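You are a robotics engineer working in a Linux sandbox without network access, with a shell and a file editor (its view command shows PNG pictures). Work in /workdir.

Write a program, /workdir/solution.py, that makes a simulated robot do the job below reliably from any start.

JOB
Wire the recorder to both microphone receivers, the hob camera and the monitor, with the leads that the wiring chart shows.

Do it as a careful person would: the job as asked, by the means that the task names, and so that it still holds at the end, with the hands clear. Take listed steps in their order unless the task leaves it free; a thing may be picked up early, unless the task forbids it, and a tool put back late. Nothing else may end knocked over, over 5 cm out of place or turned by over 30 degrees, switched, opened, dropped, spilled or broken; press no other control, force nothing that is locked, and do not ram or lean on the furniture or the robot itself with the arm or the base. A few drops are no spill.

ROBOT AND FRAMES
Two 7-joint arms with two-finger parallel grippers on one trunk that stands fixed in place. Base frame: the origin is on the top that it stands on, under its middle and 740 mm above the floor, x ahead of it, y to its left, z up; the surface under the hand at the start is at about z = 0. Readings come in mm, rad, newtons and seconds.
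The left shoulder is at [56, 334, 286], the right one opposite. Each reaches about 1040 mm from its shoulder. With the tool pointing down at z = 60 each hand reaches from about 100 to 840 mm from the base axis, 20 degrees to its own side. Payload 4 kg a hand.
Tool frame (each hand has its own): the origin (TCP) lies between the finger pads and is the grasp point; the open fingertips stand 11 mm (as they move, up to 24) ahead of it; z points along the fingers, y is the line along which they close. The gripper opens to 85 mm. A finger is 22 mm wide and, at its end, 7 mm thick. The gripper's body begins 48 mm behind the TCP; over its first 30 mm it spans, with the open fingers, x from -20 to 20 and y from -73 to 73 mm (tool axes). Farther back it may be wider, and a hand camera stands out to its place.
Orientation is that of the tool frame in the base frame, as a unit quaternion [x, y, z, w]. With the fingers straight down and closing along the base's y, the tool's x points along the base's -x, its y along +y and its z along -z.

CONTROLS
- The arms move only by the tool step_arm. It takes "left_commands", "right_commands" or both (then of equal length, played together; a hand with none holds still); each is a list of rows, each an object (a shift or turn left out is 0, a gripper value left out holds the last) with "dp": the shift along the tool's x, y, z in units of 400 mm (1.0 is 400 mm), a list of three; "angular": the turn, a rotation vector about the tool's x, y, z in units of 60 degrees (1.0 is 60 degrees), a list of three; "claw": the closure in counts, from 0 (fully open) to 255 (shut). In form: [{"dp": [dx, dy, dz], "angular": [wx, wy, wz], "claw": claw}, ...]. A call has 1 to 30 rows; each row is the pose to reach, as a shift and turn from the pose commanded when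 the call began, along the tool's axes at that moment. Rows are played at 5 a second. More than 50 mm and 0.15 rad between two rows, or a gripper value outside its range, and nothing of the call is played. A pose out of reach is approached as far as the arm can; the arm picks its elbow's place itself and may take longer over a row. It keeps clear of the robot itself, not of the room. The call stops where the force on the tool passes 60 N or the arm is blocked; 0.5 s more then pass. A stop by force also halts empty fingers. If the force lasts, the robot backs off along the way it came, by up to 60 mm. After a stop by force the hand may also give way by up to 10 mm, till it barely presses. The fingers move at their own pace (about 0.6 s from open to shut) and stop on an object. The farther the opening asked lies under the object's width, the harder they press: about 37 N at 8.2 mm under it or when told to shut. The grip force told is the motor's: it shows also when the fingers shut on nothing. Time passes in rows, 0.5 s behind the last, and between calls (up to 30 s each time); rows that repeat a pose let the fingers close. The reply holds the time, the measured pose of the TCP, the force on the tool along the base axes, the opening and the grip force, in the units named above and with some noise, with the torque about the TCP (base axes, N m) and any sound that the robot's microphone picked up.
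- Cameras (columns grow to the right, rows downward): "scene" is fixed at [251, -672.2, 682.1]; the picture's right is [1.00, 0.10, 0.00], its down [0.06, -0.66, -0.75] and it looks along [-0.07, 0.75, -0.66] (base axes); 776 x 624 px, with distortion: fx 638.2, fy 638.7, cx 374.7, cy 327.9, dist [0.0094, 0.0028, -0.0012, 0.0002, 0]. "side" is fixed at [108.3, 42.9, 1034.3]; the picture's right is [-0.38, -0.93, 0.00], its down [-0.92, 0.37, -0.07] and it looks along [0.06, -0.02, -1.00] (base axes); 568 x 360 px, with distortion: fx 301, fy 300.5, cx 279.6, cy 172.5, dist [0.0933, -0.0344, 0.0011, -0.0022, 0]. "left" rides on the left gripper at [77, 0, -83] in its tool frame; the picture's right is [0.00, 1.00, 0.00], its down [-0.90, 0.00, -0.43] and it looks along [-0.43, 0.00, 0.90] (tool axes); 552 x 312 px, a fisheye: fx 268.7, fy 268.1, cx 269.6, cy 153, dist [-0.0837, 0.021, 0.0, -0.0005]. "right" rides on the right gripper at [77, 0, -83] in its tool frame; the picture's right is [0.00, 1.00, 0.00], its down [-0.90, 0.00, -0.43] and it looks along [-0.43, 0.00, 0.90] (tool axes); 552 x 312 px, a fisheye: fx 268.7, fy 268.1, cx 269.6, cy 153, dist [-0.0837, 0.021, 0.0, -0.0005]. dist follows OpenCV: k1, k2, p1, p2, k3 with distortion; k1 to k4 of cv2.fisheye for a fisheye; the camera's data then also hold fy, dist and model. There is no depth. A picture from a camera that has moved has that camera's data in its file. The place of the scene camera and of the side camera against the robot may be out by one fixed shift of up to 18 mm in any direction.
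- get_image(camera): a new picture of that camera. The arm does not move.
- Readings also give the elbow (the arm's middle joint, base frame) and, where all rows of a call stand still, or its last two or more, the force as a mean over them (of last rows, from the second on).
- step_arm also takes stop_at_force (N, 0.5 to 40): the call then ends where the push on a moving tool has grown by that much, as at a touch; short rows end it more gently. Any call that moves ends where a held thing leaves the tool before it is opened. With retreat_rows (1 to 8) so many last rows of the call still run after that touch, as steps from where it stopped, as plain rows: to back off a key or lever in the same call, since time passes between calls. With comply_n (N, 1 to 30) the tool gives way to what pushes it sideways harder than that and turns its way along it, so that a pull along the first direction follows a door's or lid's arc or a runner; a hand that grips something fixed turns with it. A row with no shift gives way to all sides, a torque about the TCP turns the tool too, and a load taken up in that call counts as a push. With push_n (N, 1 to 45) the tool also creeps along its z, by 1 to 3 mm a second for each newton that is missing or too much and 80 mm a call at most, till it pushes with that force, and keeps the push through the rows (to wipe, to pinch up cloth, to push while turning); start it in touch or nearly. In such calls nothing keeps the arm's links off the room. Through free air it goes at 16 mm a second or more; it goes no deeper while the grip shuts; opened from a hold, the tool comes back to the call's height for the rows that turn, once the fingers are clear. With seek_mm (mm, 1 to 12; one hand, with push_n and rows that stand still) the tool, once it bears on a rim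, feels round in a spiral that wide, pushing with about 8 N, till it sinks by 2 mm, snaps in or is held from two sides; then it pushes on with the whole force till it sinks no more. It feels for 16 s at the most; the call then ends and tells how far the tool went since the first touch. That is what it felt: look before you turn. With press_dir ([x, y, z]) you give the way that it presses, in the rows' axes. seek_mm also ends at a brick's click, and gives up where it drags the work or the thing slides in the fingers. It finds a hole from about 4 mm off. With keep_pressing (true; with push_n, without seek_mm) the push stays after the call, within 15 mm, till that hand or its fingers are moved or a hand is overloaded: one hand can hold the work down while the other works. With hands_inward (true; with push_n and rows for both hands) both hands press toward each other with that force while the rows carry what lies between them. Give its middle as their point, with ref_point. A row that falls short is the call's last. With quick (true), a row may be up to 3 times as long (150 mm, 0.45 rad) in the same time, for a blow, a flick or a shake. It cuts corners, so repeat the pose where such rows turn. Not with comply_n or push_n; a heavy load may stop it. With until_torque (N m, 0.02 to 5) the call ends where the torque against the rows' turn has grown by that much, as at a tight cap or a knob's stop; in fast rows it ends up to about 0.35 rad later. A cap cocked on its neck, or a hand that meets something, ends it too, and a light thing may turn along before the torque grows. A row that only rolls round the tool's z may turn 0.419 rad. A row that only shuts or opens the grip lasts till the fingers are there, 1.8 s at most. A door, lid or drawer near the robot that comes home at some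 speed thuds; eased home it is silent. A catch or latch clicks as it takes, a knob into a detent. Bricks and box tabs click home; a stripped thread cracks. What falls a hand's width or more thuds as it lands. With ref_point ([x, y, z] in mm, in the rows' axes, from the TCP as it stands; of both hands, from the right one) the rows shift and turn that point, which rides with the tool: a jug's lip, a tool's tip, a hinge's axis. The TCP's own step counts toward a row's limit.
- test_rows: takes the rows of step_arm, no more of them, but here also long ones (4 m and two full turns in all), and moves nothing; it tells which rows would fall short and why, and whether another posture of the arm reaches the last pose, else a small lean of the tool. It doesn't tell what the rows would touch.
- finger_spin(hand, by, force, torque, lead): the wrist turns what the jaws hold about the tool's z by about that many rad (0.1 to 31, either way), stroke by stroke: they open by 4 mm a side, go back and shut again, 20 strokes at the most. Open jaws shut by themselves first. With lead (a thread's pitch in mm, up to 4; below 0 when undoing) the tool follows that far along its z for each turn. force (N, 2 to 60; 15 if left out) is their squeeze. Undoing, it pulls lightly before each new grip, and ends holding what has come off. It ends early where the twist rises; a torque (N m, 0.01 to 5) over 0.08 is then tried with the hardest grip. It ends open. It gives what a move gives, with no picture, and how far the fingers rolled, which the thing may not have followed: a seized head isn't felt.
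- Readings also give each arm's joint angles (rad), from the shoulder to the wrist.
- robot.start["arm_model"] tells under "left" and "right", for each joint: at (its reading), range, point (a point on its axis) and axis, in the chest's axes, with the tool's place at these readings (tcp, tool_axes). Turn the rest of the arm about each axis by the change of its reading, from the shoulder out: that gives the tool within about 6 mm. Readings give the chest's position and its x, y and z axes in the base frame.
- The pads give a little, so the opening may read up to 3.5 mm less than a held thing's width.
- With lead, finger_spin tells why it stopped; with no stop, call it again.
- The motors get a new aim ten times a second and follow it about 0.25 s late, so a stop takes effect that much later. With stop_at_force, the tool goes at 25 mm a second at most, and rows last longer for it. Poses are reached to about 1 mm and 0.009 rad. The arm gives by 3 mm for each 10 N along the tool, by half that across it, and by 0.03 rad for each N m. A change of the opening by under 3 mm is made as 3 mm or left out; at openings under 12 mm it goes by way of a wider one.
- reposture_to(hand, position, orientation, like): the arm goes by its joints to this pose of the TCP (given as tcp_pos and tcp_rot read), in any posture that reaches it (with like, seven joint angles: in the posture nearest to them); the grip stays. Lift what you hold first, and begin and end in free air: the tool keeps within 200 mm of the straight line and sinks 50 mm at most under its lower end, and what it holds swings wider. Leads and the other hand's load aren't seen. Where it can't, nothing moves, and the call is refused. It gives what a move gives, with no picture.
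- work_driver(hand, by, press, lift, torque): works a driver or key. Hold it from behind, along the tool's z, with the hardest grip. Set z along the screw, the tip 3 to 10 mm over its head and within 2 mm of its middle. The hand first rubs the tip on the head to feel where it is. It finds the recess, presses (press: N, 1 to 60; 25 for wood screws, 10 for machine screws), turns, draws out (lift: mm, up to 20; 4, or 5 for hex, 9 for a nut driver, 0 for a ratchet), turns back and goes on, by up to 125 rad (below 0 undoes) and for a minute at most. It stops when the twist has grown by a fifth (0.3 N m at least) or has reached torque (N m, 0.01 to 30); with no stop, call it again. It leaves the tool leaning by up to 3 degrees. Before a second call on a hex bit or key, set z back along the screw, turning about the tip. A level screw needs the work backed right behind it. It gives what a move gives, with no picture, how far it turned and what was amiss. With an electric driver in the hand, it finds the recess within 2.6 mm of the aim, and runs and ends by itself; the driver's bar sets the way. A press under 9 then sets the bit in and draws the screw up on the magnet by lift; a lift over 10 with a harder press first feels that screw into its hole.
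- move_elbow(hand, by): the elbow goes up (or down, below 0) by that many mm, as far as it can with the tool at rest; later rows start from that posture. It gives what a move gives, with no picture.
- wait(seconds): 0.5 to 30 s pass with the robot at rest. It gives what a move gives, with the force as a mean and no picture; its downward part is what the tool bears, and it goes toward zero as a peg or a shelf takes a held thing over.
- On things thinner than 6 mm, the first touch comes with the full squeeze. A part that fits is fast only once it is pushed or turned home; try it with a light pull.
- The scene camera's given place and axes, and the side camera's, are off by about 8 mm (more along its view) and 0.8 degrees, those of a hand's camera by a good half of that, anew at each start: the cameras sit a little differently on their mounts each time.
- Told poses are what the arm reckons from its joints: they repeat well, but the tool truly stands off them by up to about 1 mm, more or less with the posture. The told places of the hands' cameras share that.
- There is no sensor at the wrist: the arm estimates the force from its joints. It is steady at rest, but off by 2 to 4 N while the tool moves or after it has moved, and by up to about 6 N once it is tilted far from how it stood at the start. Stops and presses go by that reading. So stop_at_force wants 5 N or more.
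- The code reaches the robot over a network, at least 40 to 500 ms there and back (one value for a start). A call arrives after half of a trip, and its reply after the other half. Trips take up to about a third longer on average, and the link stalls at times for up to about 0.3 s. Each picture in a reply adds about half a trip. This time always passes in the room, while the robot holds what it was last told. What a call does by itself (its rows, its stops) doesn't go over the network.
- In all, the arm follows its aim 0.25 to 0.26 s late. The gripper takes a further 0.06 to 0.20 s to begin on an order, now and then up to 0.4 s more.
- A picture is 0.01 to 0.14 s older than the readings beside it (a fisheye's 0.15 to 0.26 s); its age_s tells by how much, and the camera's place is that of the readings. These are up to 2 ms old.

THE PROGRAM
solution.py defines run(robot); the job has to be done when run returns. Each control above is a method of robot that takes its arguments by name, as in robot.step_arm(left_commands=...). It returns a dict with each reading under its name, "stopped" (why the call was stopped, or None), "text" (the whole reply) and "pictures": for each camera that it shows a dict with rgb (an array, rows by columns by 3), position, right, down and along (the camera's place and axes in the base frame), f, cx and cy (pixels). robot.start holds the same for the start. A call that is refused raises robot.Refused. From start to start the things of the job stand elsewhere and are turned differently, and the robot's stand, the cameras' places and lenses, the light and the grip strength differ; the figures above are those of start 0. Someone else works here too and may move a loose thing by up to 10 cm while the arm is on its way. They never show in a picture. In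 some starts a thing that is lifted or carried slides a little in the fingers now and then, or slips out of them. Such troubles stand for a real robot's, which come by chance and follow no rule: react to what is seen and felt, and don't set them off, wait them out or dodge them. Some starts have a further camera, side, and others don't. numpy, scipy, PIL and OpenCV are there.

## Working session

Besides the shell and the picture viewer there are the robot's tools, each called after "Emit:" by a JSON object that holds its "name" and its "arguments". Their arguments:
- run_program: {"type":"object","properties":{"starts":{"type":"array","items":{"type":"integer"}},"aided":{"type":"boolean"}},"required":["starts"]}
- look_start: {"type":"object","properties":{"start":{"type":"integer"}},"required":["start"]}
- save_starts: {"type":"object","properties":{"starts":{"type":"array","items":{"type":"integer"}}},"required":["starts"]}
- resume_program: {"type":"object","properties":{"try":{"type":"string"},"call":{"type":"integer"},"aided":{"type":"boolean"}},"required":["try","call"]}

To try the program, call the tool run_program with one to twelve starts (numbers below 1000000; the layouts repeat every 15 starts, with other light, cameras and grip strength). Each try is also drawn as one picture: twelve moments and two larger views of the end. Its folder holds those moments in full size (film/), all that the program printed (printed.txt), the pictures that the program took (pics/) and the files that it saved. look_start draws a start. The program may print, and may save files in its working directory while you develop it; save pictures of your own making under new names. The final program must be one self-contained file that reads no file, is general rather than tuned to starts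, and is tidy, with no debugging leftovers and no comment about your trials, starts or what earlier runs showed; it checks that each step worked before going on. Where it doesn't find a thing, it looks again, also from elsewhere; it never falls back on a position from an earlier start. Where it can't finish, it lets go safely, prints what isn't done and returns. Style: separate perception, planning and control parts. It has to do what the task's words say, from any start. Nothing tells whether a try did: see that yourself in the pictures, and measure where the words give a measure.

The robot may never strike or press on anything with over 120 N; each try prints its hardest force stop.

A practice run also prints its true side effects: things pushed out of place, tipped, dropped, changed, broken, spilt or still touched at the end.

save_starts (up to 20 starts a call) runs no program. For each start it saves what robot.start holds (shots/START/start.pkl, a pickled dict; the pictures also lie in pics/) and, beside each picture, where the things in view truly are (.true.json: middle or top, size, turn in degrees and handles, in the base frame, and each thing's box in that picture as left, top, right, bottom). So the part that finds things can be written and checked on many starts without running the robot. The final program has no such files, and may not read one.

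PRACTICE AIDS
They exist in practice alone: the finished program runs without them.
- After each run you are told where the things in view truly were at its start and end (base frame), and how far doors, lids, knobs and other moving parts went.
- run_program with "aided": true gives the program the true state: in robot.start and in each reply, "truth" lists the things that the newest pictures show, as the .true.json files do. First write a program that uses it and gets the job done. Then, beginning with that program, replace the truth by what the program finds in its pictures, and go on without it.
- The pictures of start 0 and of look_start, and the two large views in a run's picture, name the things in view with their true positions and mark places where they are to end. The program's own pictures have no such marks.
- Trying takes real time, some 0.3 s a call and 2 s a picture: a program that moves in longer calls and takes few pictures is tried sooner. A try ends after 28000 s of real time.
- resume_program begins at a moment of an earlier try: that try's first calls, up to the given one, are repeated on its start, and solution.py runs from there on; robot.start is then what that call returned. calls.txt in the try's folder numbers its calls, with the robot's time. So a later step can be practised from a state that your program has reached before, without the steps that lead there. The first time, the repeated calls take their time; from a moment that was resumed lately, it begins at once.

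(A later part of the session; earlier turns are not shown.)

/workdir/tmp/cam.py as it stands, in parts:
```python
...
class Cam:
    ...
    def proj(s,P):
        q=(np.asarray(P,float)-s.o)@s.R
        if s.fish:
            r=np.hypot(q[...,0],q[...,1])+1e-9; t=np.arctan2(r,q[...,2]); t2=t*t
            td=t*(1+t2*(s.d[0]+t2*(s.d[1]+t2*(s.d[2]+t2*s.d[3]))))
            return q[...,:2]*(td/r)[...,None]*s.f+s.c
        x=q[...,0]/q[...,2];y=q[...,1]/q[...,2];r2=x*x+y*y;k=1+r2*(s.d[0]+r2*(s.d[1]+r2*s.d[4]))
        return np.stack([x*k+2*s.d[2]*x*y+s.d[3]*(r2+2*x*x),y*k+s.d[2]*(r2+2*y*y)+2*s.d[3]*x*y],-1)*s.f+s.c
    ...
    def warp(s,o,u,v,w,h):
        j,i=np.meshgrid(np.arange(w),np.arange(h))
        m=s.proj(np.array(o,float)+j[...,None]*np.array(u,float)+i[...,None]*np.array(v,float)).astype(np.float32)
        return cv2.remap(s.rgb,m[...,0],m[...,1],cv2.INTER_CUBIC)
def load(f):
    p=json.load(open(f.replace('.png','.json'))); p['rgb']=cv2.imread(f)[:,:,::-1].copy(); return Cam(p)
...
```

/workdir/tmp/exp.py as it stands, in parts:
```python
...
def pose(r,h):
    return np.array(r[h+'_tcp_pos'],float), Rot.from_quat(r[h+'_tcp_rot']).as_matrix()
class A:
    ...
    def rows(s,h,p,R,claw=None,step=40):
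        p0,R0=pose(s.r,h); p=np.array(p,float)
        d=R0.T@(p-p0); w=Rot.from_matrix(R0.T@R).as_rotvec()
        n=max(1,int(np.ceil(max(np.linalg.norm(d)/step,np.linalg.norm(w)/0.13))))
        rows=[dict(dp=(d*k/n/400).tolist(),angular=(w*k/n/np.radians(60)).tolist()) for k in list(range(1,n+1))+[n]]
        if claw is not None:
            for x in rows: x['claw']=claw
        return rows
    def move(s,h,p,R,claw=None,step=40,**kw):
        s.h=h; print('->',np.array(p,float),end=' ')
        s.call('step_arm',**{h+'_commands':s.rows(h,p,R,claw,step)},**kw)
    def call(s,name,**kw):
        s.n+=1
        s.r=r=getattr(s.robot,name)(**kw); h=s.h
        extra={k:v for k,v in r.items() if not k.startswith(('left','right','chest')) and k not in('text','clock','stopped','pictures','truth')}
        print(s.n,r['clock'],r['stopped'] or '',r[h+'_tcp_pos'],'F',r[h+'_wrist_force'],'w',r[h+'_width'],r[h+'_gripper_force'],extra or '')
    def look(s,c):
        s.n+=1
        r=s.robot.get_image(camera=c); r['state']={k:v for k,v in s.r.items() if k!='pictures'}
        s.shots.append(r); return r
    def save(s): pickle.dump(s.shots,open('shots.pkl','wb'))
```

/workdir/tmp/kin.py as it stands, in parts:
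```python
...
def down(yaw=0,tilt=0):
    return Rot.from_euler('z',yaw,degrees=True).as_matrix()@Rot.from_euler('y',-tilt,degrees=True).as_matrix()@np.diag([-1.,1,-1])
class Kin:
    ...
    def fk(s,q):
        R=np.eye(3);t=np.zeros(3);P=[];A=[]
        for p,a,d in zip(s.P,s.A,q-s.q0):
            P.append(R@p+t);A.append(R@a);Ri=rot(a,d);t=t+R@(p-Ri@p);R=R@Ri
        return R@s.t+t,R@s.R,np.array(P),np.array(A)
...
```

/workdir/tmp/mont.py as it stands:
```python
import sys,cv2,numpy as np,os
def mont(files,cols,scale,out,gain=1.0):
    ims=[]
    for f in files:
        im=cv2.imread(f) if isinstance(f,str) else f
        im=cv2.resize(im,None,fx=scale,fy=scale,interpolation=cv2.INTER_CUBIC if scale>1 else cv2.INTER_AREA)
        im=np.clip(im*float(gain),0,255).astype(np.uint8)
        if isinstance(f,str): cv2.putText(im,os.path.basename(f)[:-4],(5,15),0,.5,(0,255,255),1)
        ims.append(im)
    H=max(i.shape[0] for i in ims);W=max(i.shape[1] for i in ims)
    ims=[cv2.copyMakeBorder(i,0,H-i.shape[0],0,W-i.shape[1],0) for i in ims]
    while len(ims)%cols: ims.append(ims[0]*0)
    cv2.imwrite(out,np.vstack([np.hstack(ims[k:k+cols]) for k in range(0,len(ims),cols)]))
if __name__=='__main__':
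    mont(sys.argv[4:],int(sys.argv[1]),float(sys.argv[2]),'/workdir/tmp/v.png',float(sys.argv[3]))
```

Emit:
{"name": "run_program", "arguments": {"starts": [9], "aided": true}}

```text
start 9: the program ran to its end; ended at 59 s after 40 calls; force stops 0; side effects: none; picture: runs/008_start9/film.png
truly, at the start (base frame, mm): blue lead middle [292.0, 335.0, 3.0]; blue jack plug middle [271.0, 176.0, 8.0], turned 149.0 degrees; blue jack plug middle [229.0, 201.0, 8.0], turned 149.0 degrees; red lead middle [23.0, 187.0, 3.0]; red jack plug middle [138.0, 79.0, 8.0], turned -142.0 degrees; red jack plug middle [100.0, 49.0, 8.0], turned -142.0 degrees; yellow lead middle [274.0, -301.0, 3.0]; yellow video plug middle [307.0, -157.0, 6.0], turned -4.0 degrees; yellow video plug middle [259.0, -154.0, 6.0], turned -4.0 degrees; green lead middle [224.0, -174.0, 3.0]; green video plug middle [225.0, -23.0, 6.0], turned 25.0 degrees; green video plug middle [181.0, -44.0, 6.0], turned 25.0 degrees; wiring chart middle [622.0, 41.0, 178.0], turned -87.0 degrees
truly, at the end (base frame, mm): blue lead middle [158.0, 110.0, 12.0]; blue jack plug middle [292.0, 141.0, 8.0], turned -132.0 degrees; blue jack plug middle [313.0, 39.0, 42.0], turned -90.0 degrees; red lead middle [21.0, 185.0, 3.0]; red jack plug middle [138.0, 79.0, 8.0], turned -142.0 degrees; red jack plug middle [98.0, 48.0, 8.0], turned -136.0 degrees; yellow lead middle [271.0, -298.0, 3.0]; yellow video plug middle [299.0, -153.0, 6.0], turned -1.0 degrees; yellow video plug middle [236.0, -153.0, 6.0], turned 8.0 degrees; green lead middle [215.0, -174.0, 3.0]; green video plug middle [222.0, -21.0, 6.0], turned 11.0 degrees; green video plug middle [181.0, -44.0, 6.0],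 turned 25.0 degrees; wiring chart middle [622.0, 41.0, 178.0], turned -87.0 degrees
, ('yel', [236.0, -153.0, 6.0], 8.0, 90)]
-> [255.   38.   61.8] 25 36.5  [255.1, 37.9, 61.1] F [-1.3, 2.4, 0.5] w 14.7 38.7 
    [('blu', [291.0, 141.0, 7.0], -131.0, 90), ('blu', [271.0, 38.0, 43.0], -90.0, 91), ('yel', [299.0, -153.0, 6.0], -1.0, 90), ('yel', [236.0, -153.0, 6.0], 8.0, 90)]
-> [290.   38.   61.8] 27 38.9 stopped in row 2 (right hand): the force on the tool changed by as much as was asked; the commanded pose now lies on the row's line, as far along as the tool got [281.0, 38.6, 60.4] F [3.2, 2.4, -1.4] w 14.7 38.9 {'stopped in row 2 (right hand)': "the force on the tool changed by as much as was asked; the commanded pose now lies on the row's line, as far along as the tool got"}
    [('blu', [292.0, 141.0, 8.0], -132.0, 90), ('blu', [297.0, 39.0, 42.0], -90.0, 90), ('yel', [299.0, -153.0, 6.0], -1.0, 90), ('yel', [236.0, -153.0, 6.0], 8.0, 90)]
29 48.7 stopped in row 10 (right hand): it sank and bears again, or is held from two sides; the commanded pose is now the measured one [288.6, 39.3, 62.0] F [-0.6, 0.5, -1.3] w 14.7 38.5 {'the right tool went since the first touch': [3.7, 0.8, 1.1], 'stopped in row 10 (right hand)': 'it sank and bears again, or is held from two sides; the commanded pose is now the measured one'}
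    [('blu', [292.0, 141.0, 8.0], -132.0, 90), ('blu', [302.0, 39.0, 43.0], -90.0, 89), ('yel', [299.0, -153.0, 6.0], -1.0, 90), ('yel', [236.0, -153.0, 6.0], 8.0, 90)]
31 51.5  [299.6, 39.4, 61.2] F [-24.1, -4.7, 7.3] w 14.7 39.1 {'heard': 'snap'}
    [('blu', [292.0, 141.0, 8.0], -132.0, 90), ('blu', [313.0, 39.0, 42.0], -90.0, 90), ('yel', [299.0, -153.0, 6.0], -1.0, 90), ('yel', [236.0, -153.0, 6.0], 8.0, 90)]
-> [296.6  39.4  61.2] 33 52.7  [298.1, 39.4, 59.3] F [-22.6, -3.8, 5.1] w 14.7 38.6 
    [('blu', [292.0, 141.0, 8.0], -132.0, 90), ('blu', [313.0, 39.0, 41.0], -90.0, 92), ('yel', [299.0, -153.0, 6.0], -1.0, 90), ('yel', [236.0, -153.0, 6.0], 8.0, 90)]
35 55.4  [298.2, 39.3, 59.4] F [-25.4, -3.9, 5.3] w 14.7 38.9 
    [('blu', [292.0, 141.0, 8.0], -132.0, 90), ('blu', [313.0, 39.0, 41.0], -90.0, 92), ('yel', [299.0, -153.0, 6.0], -1.0, 90), ('yel', [236.0, -153.0, 6.0], 8.0, 90)]
-> [298.2  39.3  59.4] 37 57.0  [305.2, 38.9, 58.7] F [-14.4, -2.2, 0.6] w 31.7 1.1 
-> [298.2  39.3 119.4] 38 58.2  [305.8, 39.1, 120.4] F [2.0, 1.0, 0.3] w 31.2 0.2 
    [('blu', [292.0, 141.0, 8.0], -132.0, 90), ('blu', [313.0, 39.0, 42.0], -90.0, 91), ('yel', [299.0, -153.0, 6.0], -1.0, 90), ('yel', [236.0, -153.0, 6.0], 8.0, 90)]
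```

```bash
cd /workdir; head -34 runs/008_start9/printed.txt | cut -c1-230 | sed 's/stopped in row.*got \[/STOP [/'; python3 tmp/mont.py 3 1 1.3 $(ls runs/008_start9/pics/*{left,right}.png | grep -v 000_ | sort | sed -n '2,10p;11p;12p;15p')
```

```text
-> [ 420. -400.  350.] 1 2.1  [419.4, -399.9, 350.7] F [-0.2, 1.9, 1.4] w 85.1 0.1 
-> [ 280. -100.  200.] 2 4.7  [279.8, -100.1, 199.5] F [-0.8, 0.7, -0.5] w 0.0 32.0 
-> [ 301.91 -157.    116.91] 3 6.2  [301.8, -157.2, 117.6] F [-0.9, 0.6, -0.6] w 0.0 31.6 
-> [ 301.91 -157.     44.91] 4 7.4  [302.1, -156.9, 44.9] F [-1.6, 0.8, 0.4] w 0.0 31.5 
    [('blu', [271.0, 176.0, 8.0], 149.0, 90), ('blu', [229.0, 201.0, 8.0], 149.0, 90), ('yel', [307.0, -157.0, 6.0], -4.0, 90), ('yel', [259.0, -154.0, 6.0], -4.0, 90)]
-> [ 301.91 -157.     31.91] 6 8.9 STOP [301.8, -156.9, 36.6] F [-2.7, 1.2
    [('blu', [271.0, 176.0, 8.0], 149.0, 90), ('blu', [229.0, 201.0, 8.0], 149.0, 90), ('yel', [307.0, -157.0, 6.0], -4.0, 90), ('yel', [259.0, -154.0, 6.0], -4.0, 90)]
-> [ 251.8 -131.9   36.6] 8 12.3  [256.2, -133.5, 25.1] F [3.4, -1.2, 6.4] w 0.0 30.6 
    [('blu', [271.0, 176.0, 8.0], 149.0, 90), ('blu', [229.0, 201.0, 8.0], 149.0, 90), ('yel', [299.0, -153.0, 6.0], -1.0, 90), ('yel', [238.0, -153.0, 6.0], 8.0, 90)]
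-> [ 251.8 -131.9   96.6] 10 13.8  [249.7, -130.6, 92.5] F [0.4, -0.2, -0.4] w 0.0 30.9 
    [('blu', [271.0, 176.0, 8.0], 149.0, 90), ('blu', [229.0, 201.0, 8.0], 149.0, 90), ('yel', [299.0, -153.0, 6.0], -1.0, 90), ('yel', [236.0, -153.0, 6.0], 8.0, 90)]
-> [300. 200. 250.] 12 17.0  [299.1, 199.6, 250.7] F [0.1, -0.1, 0.0] w 0.0 31.5 
-> [400. 400. 300.] 13 19.0  [399.6, 400.2, 299.9] F [-2.0, -0.5, 0.0] w 0.0 31.0 
-> [260.   0. 250.] 14 22.5  [259.6, -0.0, 250.6] F [-0.2, 1.5, 0.2] w 31.9 0.1 
-> [237.28 214.78 126.05] 15 25.5  [236.8, 215.0, 126.8] F [0.1, -0.8, 0.5] w 31.9 0.0 
    [('blu', [271.0, 176.0, 8.0], 149.0, 90), ('blu', [229.0, 201.0, 8.0], 149.0, 90), ('yel', [299.0, -153.0, 6.0], -1.0, 90), ('yel', [236.0, -153.0, 6.0], 8.0, 90)]
-> [237.28 214.78  36.05] 17 27.1  [238.0, 214.6, 35.5] F [0.8, 2.0, -0.4] w 31.9 0.0 
-> [237.28 214.78  21.05] 18 28.6 STOP [237.3, 214.9, 24.8] F [1.6, 1.4, 
-> [237.3 214.9  26.3] 19 29.6  [237.6, 215.5, 26.2] F [1.7, 1.6, 1.5] w 14.7 38.1 
    [('blu', [271.0, 176.0, 8.0], 149.0, 90), ('blu', [229.0, 201.0, 8.0], 149.0, 91), ('yel', [299.0, -153.0, 6.0], -1.0, 90), ('yel', [236.0, -153.0, 6.0], 8.0, 90)]
-> [237.3 214.9  79.8] 21 31.0  [237.1, 214.5, 80.2] F [1.8, 0.9, -1.2] w 14.7 38.3 
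    [('blu', [271.0, 176.0, 8.0], 149.0, 90), ('blu', [228.0, 201.0, 62.0], 148.0, 91), ('yel', [299.0, -153.0, 6.0], -1.0, 90), ('yel', [236.0, -153.0, 6.0], 8.0, 90)]
-> [240.   38.   79.8] 23 35.4  [240.4, 38.3, 79.9] F [-0.8, 1.8, -0.2] w 14.7 39.1 
    [('blu', [291.0, 141.0, 7.0], -131.0, 90), ('blu', [256.0, 38.0, 61.0], -90.0, 91), ('yel', [299.0, -153.0, 6.0], -1.0, 90), ('yel', [236.0, -153.0, 6.0], 8.0, 90)]
-> [255.   38.   61.8] 25 36.5  [255.1, 37.9, 61.1] F [-1.3, 2.4, 0.5] w 14.7 38.7 
    [('blu', [291.0, 141.0, 7.0], -131.0, 90), ('blu', [271.0, 38.0, 43.0], -90.0, 91), ('yel', [299.0, -153.0, 6.0], -1.0, 90), ('yel', [236.0, -153.0, 6.0], 8.0, 90)]
-> [290.   38.   61.8] 27 38.9 STOP [281.0, 38.6, 60.4] F [3.2, 2.4, -1.4
    [('blu', [292.0, 141.0, 8.0], -132.0, 90), ('blu', [297.0, 39.0, 42.0], -90.0, 90), ('yel', [299.0, -153.0, 6.0], -1.0, 90), ('yel', [236.0, -153.0, 6.0], 8.0, 90)]
29 48.7 stopped in row 10 (right hand): it sank and bears again, or is held from two sides; the commanded pose is now the measured one [288.6, 39.3, 62.0] F [-0.6, 0.5, -1.3] w 14.7 38.5 {'the right tool went since the first touch
    [('blu', [292.0, 141.0, 8.0], -132.0, 90), ('blu', [302.0, 39.0, 43.0], -90.0, 89), ('yel', [299.0, -153.0, 6.0], -1.0, 90), ('yel', [236.0, -153.0, 6.0], 8.0, 90)]
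31 51.5  [299.6, 39.4, 61.2] F [-24.1, -4.7, 7.3] w 14.7 39.1 {'heard': 'snap'}
    [('blu', [292.0, 141.0, 8.0], -132.0, 90), ('blu', [313.0, 39.0, 42.0], -90.0, 90), ('yel', [299.0, -153.0, 6.0], -1.0, 90), ('yel', [236.0, -153.0, 6.0], 8.0, 90)]
-> [296.6  39.4  61.2] 33 52.7  [298.1, 39.4, 59.3] F [-22.6, -3.8, 5.1] w 14.7 38.6 
    [('blu', [292.0, 141.0, 8.0], -132.0, 90), ('blu', [313.0, 39.0, 41.0], -90.0, 92), ('yel', [299.0, -153.0, 6.0], -1.0, 90), ('yel', [236.0, -153.0, 6.0], 8.0, 90)]
```

View /workdir/tmp/v.png

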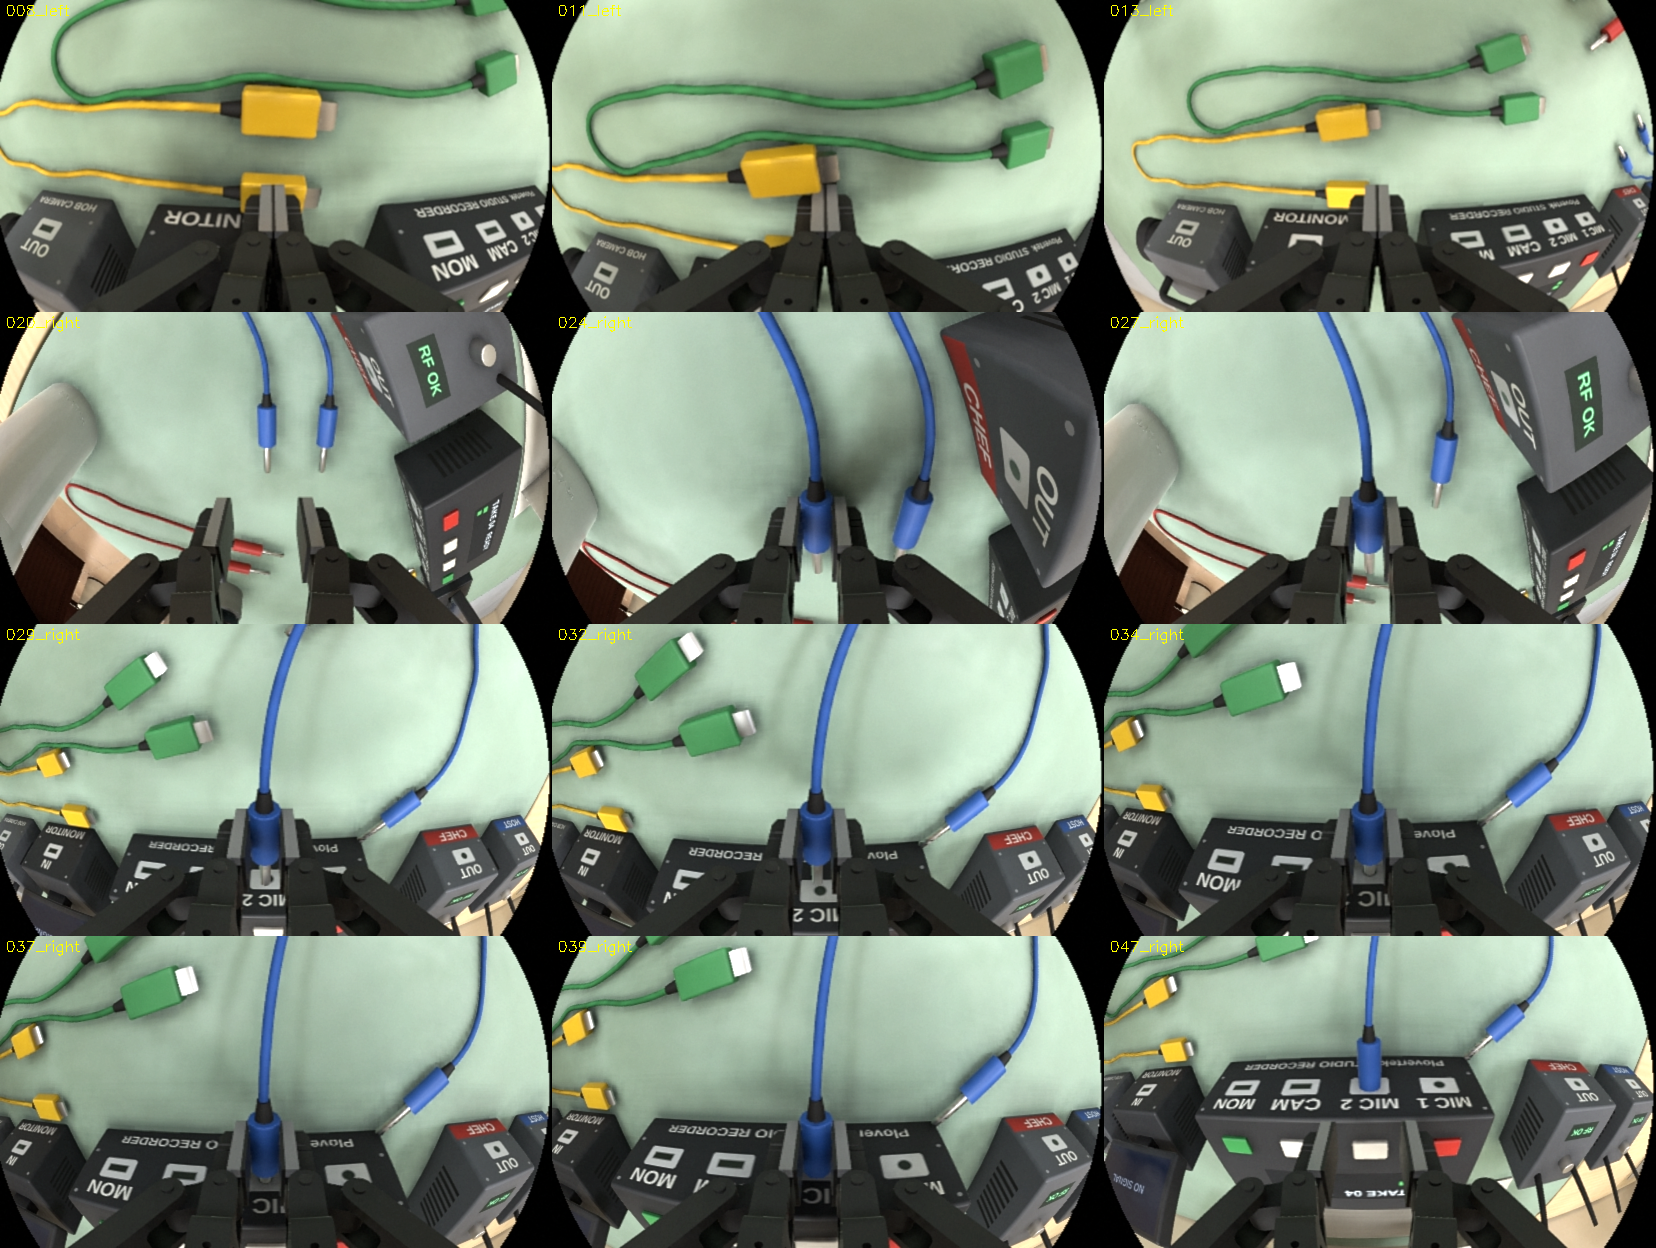

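```bash
cd /workdir
cat > tmp/a.py <<'E'
import sys,glob; sys.path.insert(0,'tmp')
from cam import *
from mont import mont
np.set_printoptions(precision=2,suppress=True)
# rectified plugs for dimensions
a=load('runs/004_start0/pics/019_right.png').warp([225,-40,12],[0,.125,0],[.125,0,0],720,480)
b=load(sorted(glob.glob('runs/007_start2/pics/*right.png'))[-1]).warp([215,80,7.5],[0,.125,0],[.125,0,0],880,720)
def g(im):
    im=np.clip(im[:,:,::-1]*1.3,0,255).astype(np.uint8)
    for k in range(0,im.shape[1],40): cv2.line(im,(k,0),(k,im.shape[0]),(0,0,0) if k%80 else (255,255,255),1)
    for k in range(0,im.shape[0],40): cv2.line(im,(0,k),(im.shape[1],k),(0,0,0) if k%80 else (255,255,255),1)
    return im
mont([g(a)[80:400],g(b)[:320]],2,.9,'tmp/v.png')
E
python3 tmp/a.py
```

```text
(no output)
```

View /workdir/tmp/v.png

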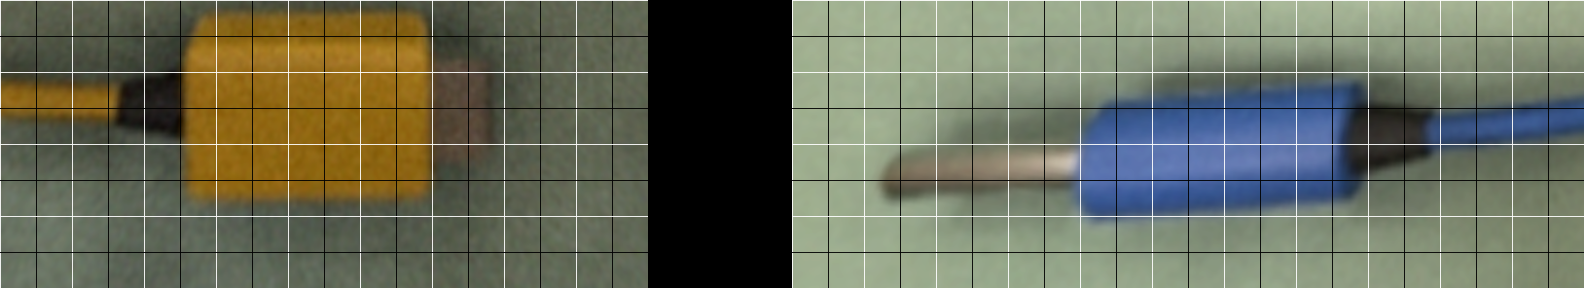

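Emit:
{"name": "save_starts", "arguments": {"starts": [15,16,17,18,19,20,21,22,23,24,25,26,27,28,29,30,31,32,33,34]}}

```text
shots/15: start.pkl, pics/000_scene.true.json, pics/000_right.true.json, pics/000_left.true.json, pics/000_side.true.json
shots/16: start.pkl, pics/000_scene.true.json, pics/000_right.true.json, pics/000_left.true.json, pics/000_side.true.json
shots/17: start.pkl, pics/000_scene.true.json, pics/000_right.true.json, pics/000_left.true.json, pics/000_side.true.json
shots/18: start.pkl, pics/000_scene.true.json, pics/000_right.true.json, pics/000_left.true.json, pics/000_side.true.json
shots/19: start.pkl, pics/000_scene.true.json, pics/000_right.true.json, pics/000_left.true.json, pics/000_side.true.json
shots/20: start.pkl, pics/000_scene.true.json, pics/000_right.true.json, pics/000_left.true.json, pics/000_side.true.json
shots/21: start.pkl, pics/000_scene.true.json, pics/000_right.true.json, pics/000_left.true.json, pics/000_side.true.json
shots/22: start.pkl, pics/000_scene.true.json, pics/000_right.true.json, pics/000_left.true.json, pics/000_side.true.json
shots/23: start.pkl, pics/000_scene.true.json, pics/000_right.true.json, pics/000_left.true.json, pics/000_side.true.json
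shots/24: start.pkl, pics/000_scene.true.json, pics/000_right.true.json, pics/000_left.true.json, pics/000_side.true.json
shots/25: start.pkl, pics/000_scene.true.json, pics/000_right.true.json, pics/000_left.true.json, pics/000_side.true.json
shots/26: start.pkl, pics/000_scene.true.json, pics/000_right.true.json, pics/000_left.true.json, pics/000_side.true.json
shots/27: start.pkl, pics/000_scene.true.json, pics/000_right.true.json, pics/000_left.true.json, pics/000_side.true.json
shots/28: start.pkl, pics/000_scene.true.json, pics/000_right.true.json, pics/000_left.true.json, pics/000_side.true.json
shots/29: start.pkl, pics/000_scene.true.json, pics/000_right.true.json, pics/000_left.true.json, pics/000_side.true.json
shots/30: start.pkl, pics/000_scene.true.json, pics/000_right.true.json, pics/000_left.true.json, pics/000_side.true.json
shots/31: start.pkl, pics/000_scene.true.json, pics/000_right.true.json, pics/000_left.true.json, pics/000_side.true.json
shots/32: start.pkl, pics/000_scene.true.json, pics/000_right.true.json, pics/000_left.true.json, pics/000_side.true.json
shots/33: start.pkl, pics/000_scene.true.json, pics/000_right.true.json, pics/000_left.true.json, pics/000_side.true.json
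shots/34: start.pkl, pics/000_scene.true.json, pics/000_right.true.json, pics/000_left.true.json, pics/000_side.true.json
```

```bash
cd /workdir
cat > tmp/a.py <<'E'
import sys,glob; sys.path.insert(0,'tmp')
from cam import *
from mont import mont
np.set_printoptions(precision=2,suppress=True,linewidth=200)
S=700;canvas=np.zeros((S,S,3),np.uint8);tiles=[]
def lc(x): 
    l=np.log(x.astype(float)+6); return np.stack([l[...,0]-l[...,1],l[...,2]-l[...,1]],-1)
for s in range(35):
    d=pickle.load(open(f'shots/{s}/start.pkl','rb'))
    for h in('left','right'):
        C=Cam(d['pictures'][h]);rgb=cv2.GaussianBlur(C.rgb,(0,0),.7)
        g=np.stack(np.meshgrid(np.arange(100,520,10),np.arange(-400,400,10)+(290 if s%15 in(5,6,8,11) else 0),[0]),-1).reshape(-1,3)
        uv=C.proj(g).round().astype(int);uv=uv[(uv[:,0]>0)&(uv[:,0]<551)&(uv[:,1]>0)&(uv[:,1]<311)]
        px=rgb[uv[:,1],uv[:,0]].astype(float);px=px[(px[:,1]>px[:,0]*1.05)&(px[:,1]>50)]
        if len(px)<10: continue
        mat=np.median(px,0)
        if s%4==0 or s>28: print(s,h,mat,lc(mat),'noise',np.std((C.rgb.astype(float)-cv2.medianBlur(C.rgb,3))[100:200,200:350]).round(1),list(d['pictures']))
        t=C.rgb[:120,60:490,::-1];
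        if h=='right' and s>=15: tiles.append(t)
        X=(lc(rgb)-lc(mat))[rgb.max(-1)>45]
        p=np.clip((X*130+S/2).astype(int),0,S-1);canvas[p[:,1],p[:,0]]=rgb[rgb.max(-1)>45][:,::-1]
for k in range(-2,3): 
    cv2.line(canvas,(int(k*130+S/2),0),(int(k*130+S/2),S),(90,90,90));cv2.line(canvas,(0,int(k*130+S/2)),(S,int(k*130+S/2)),(90,90,90))
t=np.vstack([np.hstack(tiles[k:k+2]) for k in range(0,12,2)])[:700]
cv2.imwrite('tmp/v.png',np.hstack([np.clip(canvas*1.5,0,255).astype(np.uint8),t]))
E
python3 tmp/a.py
```

```text
0 left [101. 109.  94.] [-0.07 -0.14] noise 1.5 ['scene', 'right', 'left', 'side']
0 right [92. 99. 85.] [-0.07 -0.14] noise 2.3 ['scene', 'right', 'left', 'side']
4 left [111. 128. 113.] [-0.14 -0.12] noise 2.5 ['scene', 'right', 'left', 'side']
4 right [119. 134. 113.] [-0.11 -0.16] noise 0.8 ['scene', 'right', 'left', 'side']
8 left [ 98. 103.  84.] [-0.05 -0.19] noise 1.7 ['scene', 'right', 'left', 'side']
8 right [114. 125. 105.] [-0.09 -0.17] noise 1.6 ['scene', 'right', 'left', 'side']
12 left [114. 122. 109.] [-0.06 -0.11] noise 2.1 ['scene', 'right', 'left', 'side']
12 right [78.5 99.  67. ] [-0.22 -0.36] noise 1.2 ['scene', 'right', 'left', 'side']
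16 left [110. 122.  99.] [-0.1 -0.2] noise 0.8 ['scene', 'right', 'left', 'side']
16 right [117. 128. 105.] [-0.09 -0.19] noise 3.5 ['scene', 'right', 'left', 'side']
20 left [85. 98. 86.] [-0.13 -0.12] noise 1.2 ['scene', 'right', 'left', 'side']
20 right [102. 112.  96.] [-0.09 -0.15] noise 1.4 ['scene', 'right', 'left', 'side']
24 left [81. 98. 87.] [-0.18 -0.11] noise 3.2 ['scene', 'right', 'left', 'side']
24 right [ 92. 100.  86.] [-0.08 -0.14] noise 1.1 ['scene', 'right', 'left', 'side']
28 left [120. 129. 104.] [-0.07 -0.2 ] noise 3.8 ['scene', 'right', 'left', 'side']
28 right [126. 138. 113.] [-0.09 -0.19] noise 2.5 ['scene', 'right', 'left', 'side']
29 left [106. 119. 104.] [-0.11 -0.13] noise 3.6 ['scene', 'right', 'left', 'side']
29 right [101.  115.5 100. ] [-0.13 -0.14] noise 0.7 ['scene', 'right', 'left', 'side']
30 left [101. 111.  96.] [-0.09 -0.14] noise 0.9 ['scene', 'right', 'left', 'side']
30 right [117. 129. 114.] [-0.09 -0.12] noise 4.4 ['scene', 'right', 'left', 'side']
31 left [88. 96. 82.] [-0.08 -0.15] noise 1.8 ['scene', 'right', 'left', 'side']
31 right [ 92. 102.  87.] [-0.1  -0.15] noise 1.4 ['scene', 'right', 'left', 'side']
32 left [83. 91. 76.] [-0.09 -0.17] noise 2.9 ['scene', 'right', 'left', 'side']
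32 right [115. 125. 107.] [-0.08 -0.15] noise 2.6 ['scene', 'right', 'left', 'side']
33 left [90. 99. 85.] [-0.09 -0.14] noise 1.3 ['scene', 'right', 'left', 'side']
33 right [ 93. 101.  88.] [-0.08 -0.13] noise 1.6 ['scene', 'right', 'left', 'side']
34 left [ 93. 100.  85.] [-0.07 -0.15] noise 3.4 ['scene', 'right', 'left', 'side']
34 right [102. 115. 101.] [-0.11 -0.12] noise 1.7 ['scene', 'right', 'left', 'side']
```

View /workdir/tmp/v.png

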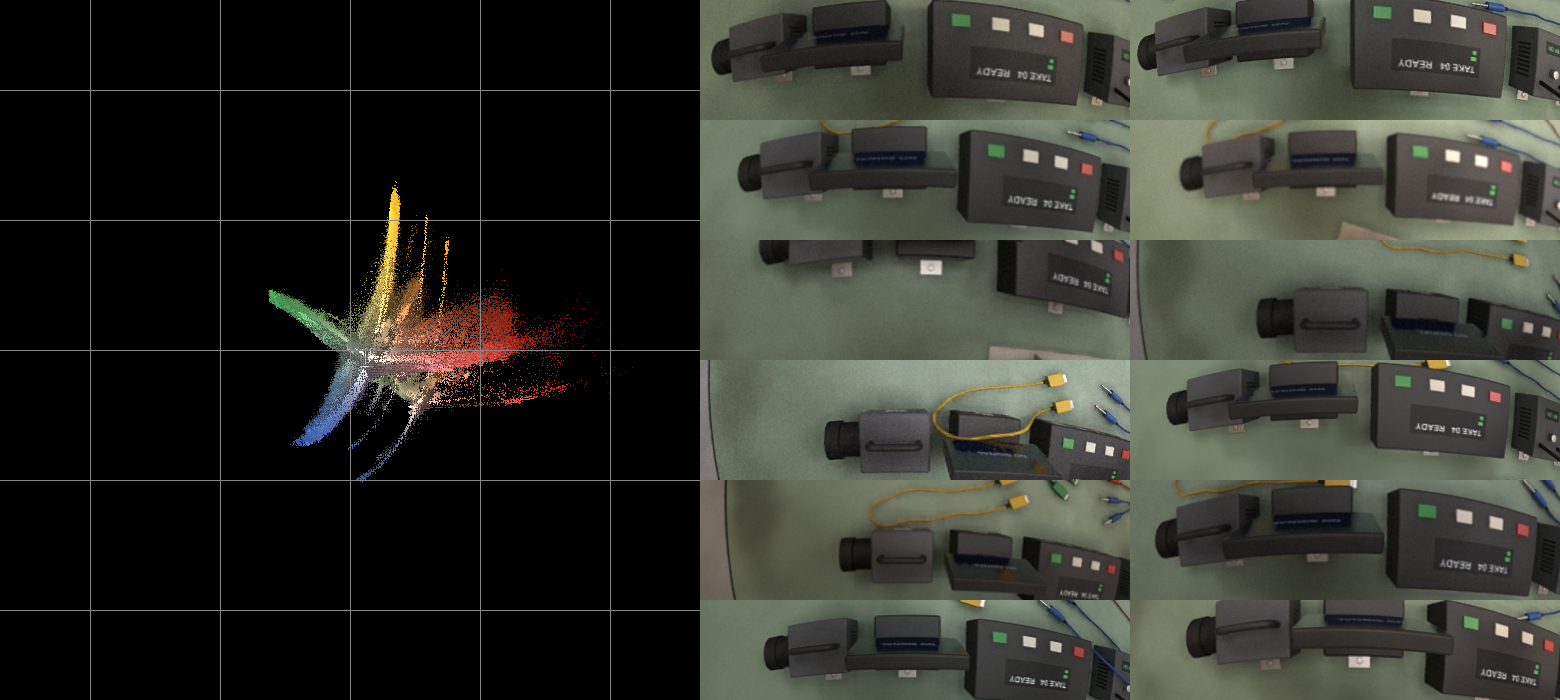

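```bash
cd /workdir
cat > tmp/t.py <<'E'
import json,glob
def T(s):
    T={}
    for f in glob.glob(f'shots/{s}/pics/*.true.json'):
        for t in json.load(open(f))['things']:
            if 'plug' in t['name']: T[(t['name'][0],)+tuple(map(int,t['centre'][:2]))]=t
    return sorted(T)
for s in range(15,35): print(s,T(s)==T(s%15), '' if T(s)==T(s%15) else (T(s),T(s%15)))
E
python3 tmp/t.py | cut -c1-330
cat > solution.py <<'E'
import numpy as np, time, os, pickle, sys
sys.path.insert(0,'/workdir/tmp')
from exp import *
from cam import Cam
def tr(a,c):
    r=a.look(c); t=r.get('truth'); t=t['things'] if isinstance(t,dict) else t
    print('   ',[(x['name'][:3],x['centre'],x['yaw'],x['tilt']) for x in t if 'plug' in x['name'] and x['name'][:3] in('red','gre')]); return r
def run(robot):
    a=A(robot)
    a.move('left',[400,420,370],down(0,0))
    R=down(-78,10)
    a.move('right',[250,0,250],down(-40,0),claw=170)
    a.move('right',[70,110,140],R); r=tr(a,'right')
    C=Cam(r['pictures']['right']); im=C.warp([30,110,2.5],[1,0,0],[0,1,0],60,1)[0].astype(float)
    x=30+np.argmax(im[:,0]/(im[:,1]+10)); print('cable',x)
    p=np.array([x,110,0.])+[0,0,1+11*np.sin(np.radians(10))]-R[:,2]*23.5
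    a.move('right',p+[0,0,10],R)
    a.move('right',p-[0,0,5],R,stop_at_force=5)
    p1,_=pose(a.r,'right')
    a.move('right',p1+[0,0,1],R,claw=255); tr(a,'right')
    a.move('right',p1+[0,0,20],R); tr(a,'right')
    a.move('right',p1+[70,40,20],down(-50,10)); tr(a,'right')
    a.move('right',p1+[70,40,3],down(-50,10)); tr(a,'right')
    a.move('right',p1+[70,40,3],down(-50,10),claw=170); 
    a.move('right',p1+[70,40,100],down(-50,10)); tr(a,'right')
    a.move('right',[200,0,200],down(0,0),claw=255)
    a.move('right',[172,-151,45],down(0,0))
    a.move('right',[172,-151,30],down(0,0),stop_at_force=5); tr(a,'right')
    p1,_=pose(a.r,'right')
    a.move('right',p1+[40,0,0],down(0,0),step=5,push_n=6); tr(a,'right')
    a.move('right',p1+[40,0,80],down(0,0)); tr(a,'right')
    a.save()
E
```

```text
15 True 
16 True 
17 True 
18 True 
19 True 
20 True 
21 True 
22 True 
23 True 
24 True 
25 False ([('b', 232, 96), ('b', 275, 72), ('g', 90, -111), ('g', 129, -93), ('r', 116, 195), ('r', 158, 172), ('y', 241, -54), ('y', 281, -84)], [('b', 231, 96), ('b', 275, 73), ('g', 90, -111), ('g', 129, -93), ('r', 116, 195), ('r', 158, 172), ('y', 241, -54), ('y', 281, -84)])
26 True 
27 True 
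28 True 
29 False ([('b', 245, -26), ('b', 290, -43), ('g', 105, -18), ('g', 150, -36), ('r', 227, 100), ('r', 275, 99), ('y', 244, -125), ('y', 291, -132)], [('b', 245, -26), ('b', 290, -43), ('g', 105, -18), ('g', 150, -36), ('r', 227, 100), ('r', 275, 99), ('y', 244, -124), ('y', 291, -132)])
30 True 
31 True 
32 True 
33 True 
34 True 
```

Emit:
{"name": "run_program", "arguments": {"starts": [4], "aided": true}}

```text
start 4: the program ran to its end; ended at 41 s after 25 calls; force stops 0; side effects: none; picture: runs/010_start4/film.png
truly, at the start (base frame, mm): blue lead middle [280.0, 272.0, 3.0]; blue jack plug middle [250.0, 114.0, 8.0], turned 145.0 degrees; blue jack plug middle [211.0, 142.0, 8.0], turned 145.0 degrees; red lead middle [76.0, 141.0, 3.0]; red jack plug middle [131.0, -7.0, 8.0], turned -168.0 degrees; red jack plug middle [85.0, -16.0, 8.0], turned -168.0 degrees; yellow lead middle [296.0, -121.0, 34.0]; yellow video plug middle [264.0, 17.0, 6.0], turned 35.0 degrees; yellow video plug middle [224.0, -10.0, 6.0], turned 35.0 degrees; green lead middle [192.0, -297.0, 3.0]; green video plug middle [172.0, -151.0, 6.0], turned 17.0 degrees; green video plug middle [126.0, -166.0, 6.0], turned 17.0 degrees; wiring chart middle [619.0, 113.0, 178.0], turned -91.0 degrees
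truly, at the end (base frame, mm): blue lead middle [280.0, 272.0, 3.0]; blue jack plug middle [250.0, 114.0, 8.0], turned 145.0 degrees; blue jack plug middle [211.0, 142.0, 8.0], turned 145.0 degrees; red lead middle [120.0, 171.0, 3.0]; red jack plug middle [146.0, 17.0, 8.0], turned -174.0 degrees; red jack plug middle [129.0, 17.0, 8.0], turned -178.0 degrees; yellow lead middle [296.0, -121.0, 34.0]; yellow video plug middle [264.0, 17.0, 6.0], turned 35.0 degrees; yellow video plug middle [224.0, -10.0, 6.0], turned 35.0 degrees; green lead middle [192.0, -297.0, 3.0]; green video plug middle [172.0, -151.0, 6.0], turned 17.0 degrees; green video plug middle [126.0, -166.0, 6.0], turned 17.0 degrees; wiring chart middle [619.0, 113.0, 178.0], turned -91.0 degrees
, 25.4] F [-3.1, 0.4, 0.5] w 28.7 0.1 {'stopped in row 2 (right hand)': "the force on the tool changed by as much as was asked; the commanded pose now lies on the row's line, as far along as the tool got"}
-> [ 57.6 114.   26.4] 7 16.6  [57.8, 113.9, 25.9] F [-3.9, 0.1, -0.1] w 3.5 23.9 
    [('red', [131.0, -7.0, 8.0], -168.0, 90), ('red', [85.0, -16.0, 8.0], -169.0, 90), ('gre', [172.0, -151.0, 6.0], 17.0, 90), ('gre', [126.0, -166.0, 6.0], 17.0, 90)]
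-> [ 57.6 114.   45.4] 9 18.6  [57.7, 114.4, 45.6] F [-4.1, 0.3, -1.6] w 3.5 23.9 
    [('red', [131.0, -7.0, 8.0], -168.0, 90), ('red', [86.0, -15.0, 8.0], -168.0, 83), ('gre', [172.0, -151.0, 6.0], 17.0, 90), ('gre', [126.0, -166.0, 6.0], 17.0, 90)]
-> [127.6 154.   45.4] 11 21.1  [127.7, 154.0, 45.5] F [-2.9, 0.9, -0.3] w 3.5 24.0 
    [('red', [147.0, 12.0, 8.0], -174.0, 90), ('red', [126.0, 27.0, 8.0], 165.0, 86), ('gre', [172.0, -151.0, 6.0], 17.0, 90), ('gre', [126.0, -166.0, 6.0], 17.0, 90)]
-> [127.6 154.   28.4] 13 23.1  [126.6, 154.5, 29.6] F [-2.2, -0.8, 2.2] w 3.5 23.5 
    [('red', [147.0, 13.0, 7.0], -173.0, 90), ('red', [125.0, 28.0, 8.0], 163.0, 87), ('gre', [172.0, -151.0, 6.0], 17.0, 90), ('gre', [126.0, -166.0, 6.0], 17.0, 90)]
-> [127.6 154.   28.4] 15 25.1  [128.4, 152.1, 28.4] F [-2.7, -0.7, 4.1] w 29.0 0.2 
-> [127.6 154.  125.4] 16 26.8  [127.3, 155.2, 125.0] F [-3.2, -1.2, -1.0] w 28.7 0.0 
    [('red', [146.0, 17.0, 8.0], -174.0, 90), ('red', [129.0, 17.0, 8.0], -178.0, 90), ('gre', [172.0, -151.0, 6.0], 17.0, 90), ('gre', [126.0, -166.0, 6.0], 17.0, 90)]
-> [200.   0. 200.] 18 29.9  [199.2, 0.0, 200.2] F [-2.9, -1.1, -0.4] w 0.0 19.7 
-> [ 172. -151.   45.] 19 32.2  [175.5, -137.9, 57.8] F [-2.8, -1.5, -0.1] w 0.0 19.3 
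-> [ 172. -151.   30.] 20 33.9  [175.2, -139.0, 55.8] F [-2.1, -1.5, -0.3] w 0.0 19.2 
    [('red', [146.0, 17.0, 8.0], -174.0, 90), ('red', [129.0, 17.0, 8.0], -178.0, 90), ('gre', [172.0, -151.0, 6.0], 17.0, 90), ('gre', [126.0, -166.0, 6.0], 17.0, 90)]
-> [ 215.2 -139.    55.8] 22 37.5  [215.6, -138.9, 36.3] F [-2.4, -0.3, -0.5] w 0.0 19.5 
    [('red', [146.0, 17.0, 8.0], -174.0, 90), ('red', [129.0, 17.0, 8.0], -178.0, 90), ('gre', [172.0, -151.0, 6.0], 17.0, 90), ('gre', [126.0, -166.0, 6.0], 17.0, 90)]
-> [ 215.2 -139.   135.8] 24 40.0  [215.3, -138.9, 135.7] F [-3.0, 0.8, -0.2] w 0.0 19.4 
    [('red', [146.0, 17.0, 8.0], -174.0, 90), ('red', [129.0, 17.0, 8.0], -178.0, 90), ('gre', [172.0, -151.0, 6.0], 17.0, 90), ('gre', [126.0, -166.0, 6.0], 17.0, 90)]
```

```bash
cd /workdir
cat > solution.py <<'E'
import numpy as np, time, os, pickle, sys
sys.path.insert(0,'/workdir/tmp')
from exp import *
def run(robot):
    a=A(robot); a.h='right'; K=Kin(robot.start,'right'); KL=Kin(robot.start,'left')
    def go(q,h='right'):
        a.h=h;p,R,_,_=(K if h=='right' else KL).fk(np.array(q,float)); t=time.time()
        try:
            a.call('reposture_to',hand=h,position=p.tolist(),orientation=Rot.from_matrix(R).as_quat().tolist(),like=list(q))
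            print('   ',round(time.time()-t,1),p,np.array(a.r[h+'_joint angles'])-q)
        except robot.Refused as e: print('refused',e)
    go([-1.57,0.0,0,1.6,0,1.54,0],'left')
    go([-1.57,0.0,0,1.6,0,1.54,2.0],'left')
    go([0.5,0.3,-0.3,1.8,0.4,1.0,2.0])
    go([0.55,0.3,-0.35,1.8,0.4,1.0,2.0])
    go([0.9,0.3,0.2,1.8,0.4,1.0,2.0])
    go([0.5,0.3,-0.3,1.8,0.4,1.0,2.0])
    go([0.5,0.3,-0.3,1.8,0.4-np.pi,-1.0,2.0-np.pi])
    go([0.5,0.3,-0.3,1.8,0.4,1.0,2.0])
    for t in np.linspace(0,1,7)[1:]: go(np.array([0.5,0.3,-0.3,1.8,0.4,1.0,2.0])+t*np.array([0,0,0,0,-np.pi,-2,-np.pi]))
    go([-1.57,0.0,0,1.6,-2.7,-1.5,0])
    print(a.r['text'])
    for p,R in [((95,-22,30),down(-84,0)),((130,-22,30),down(-84,0)),((150,-22,30),down(-84,0))]:
        go([0.5,0.3,-0.3,1.8,0.4,1.0,1.0])
        print(robot.test_rows(right_commands=a.rows('right',p,R))['text'])
E
```

```text
(no output)
```

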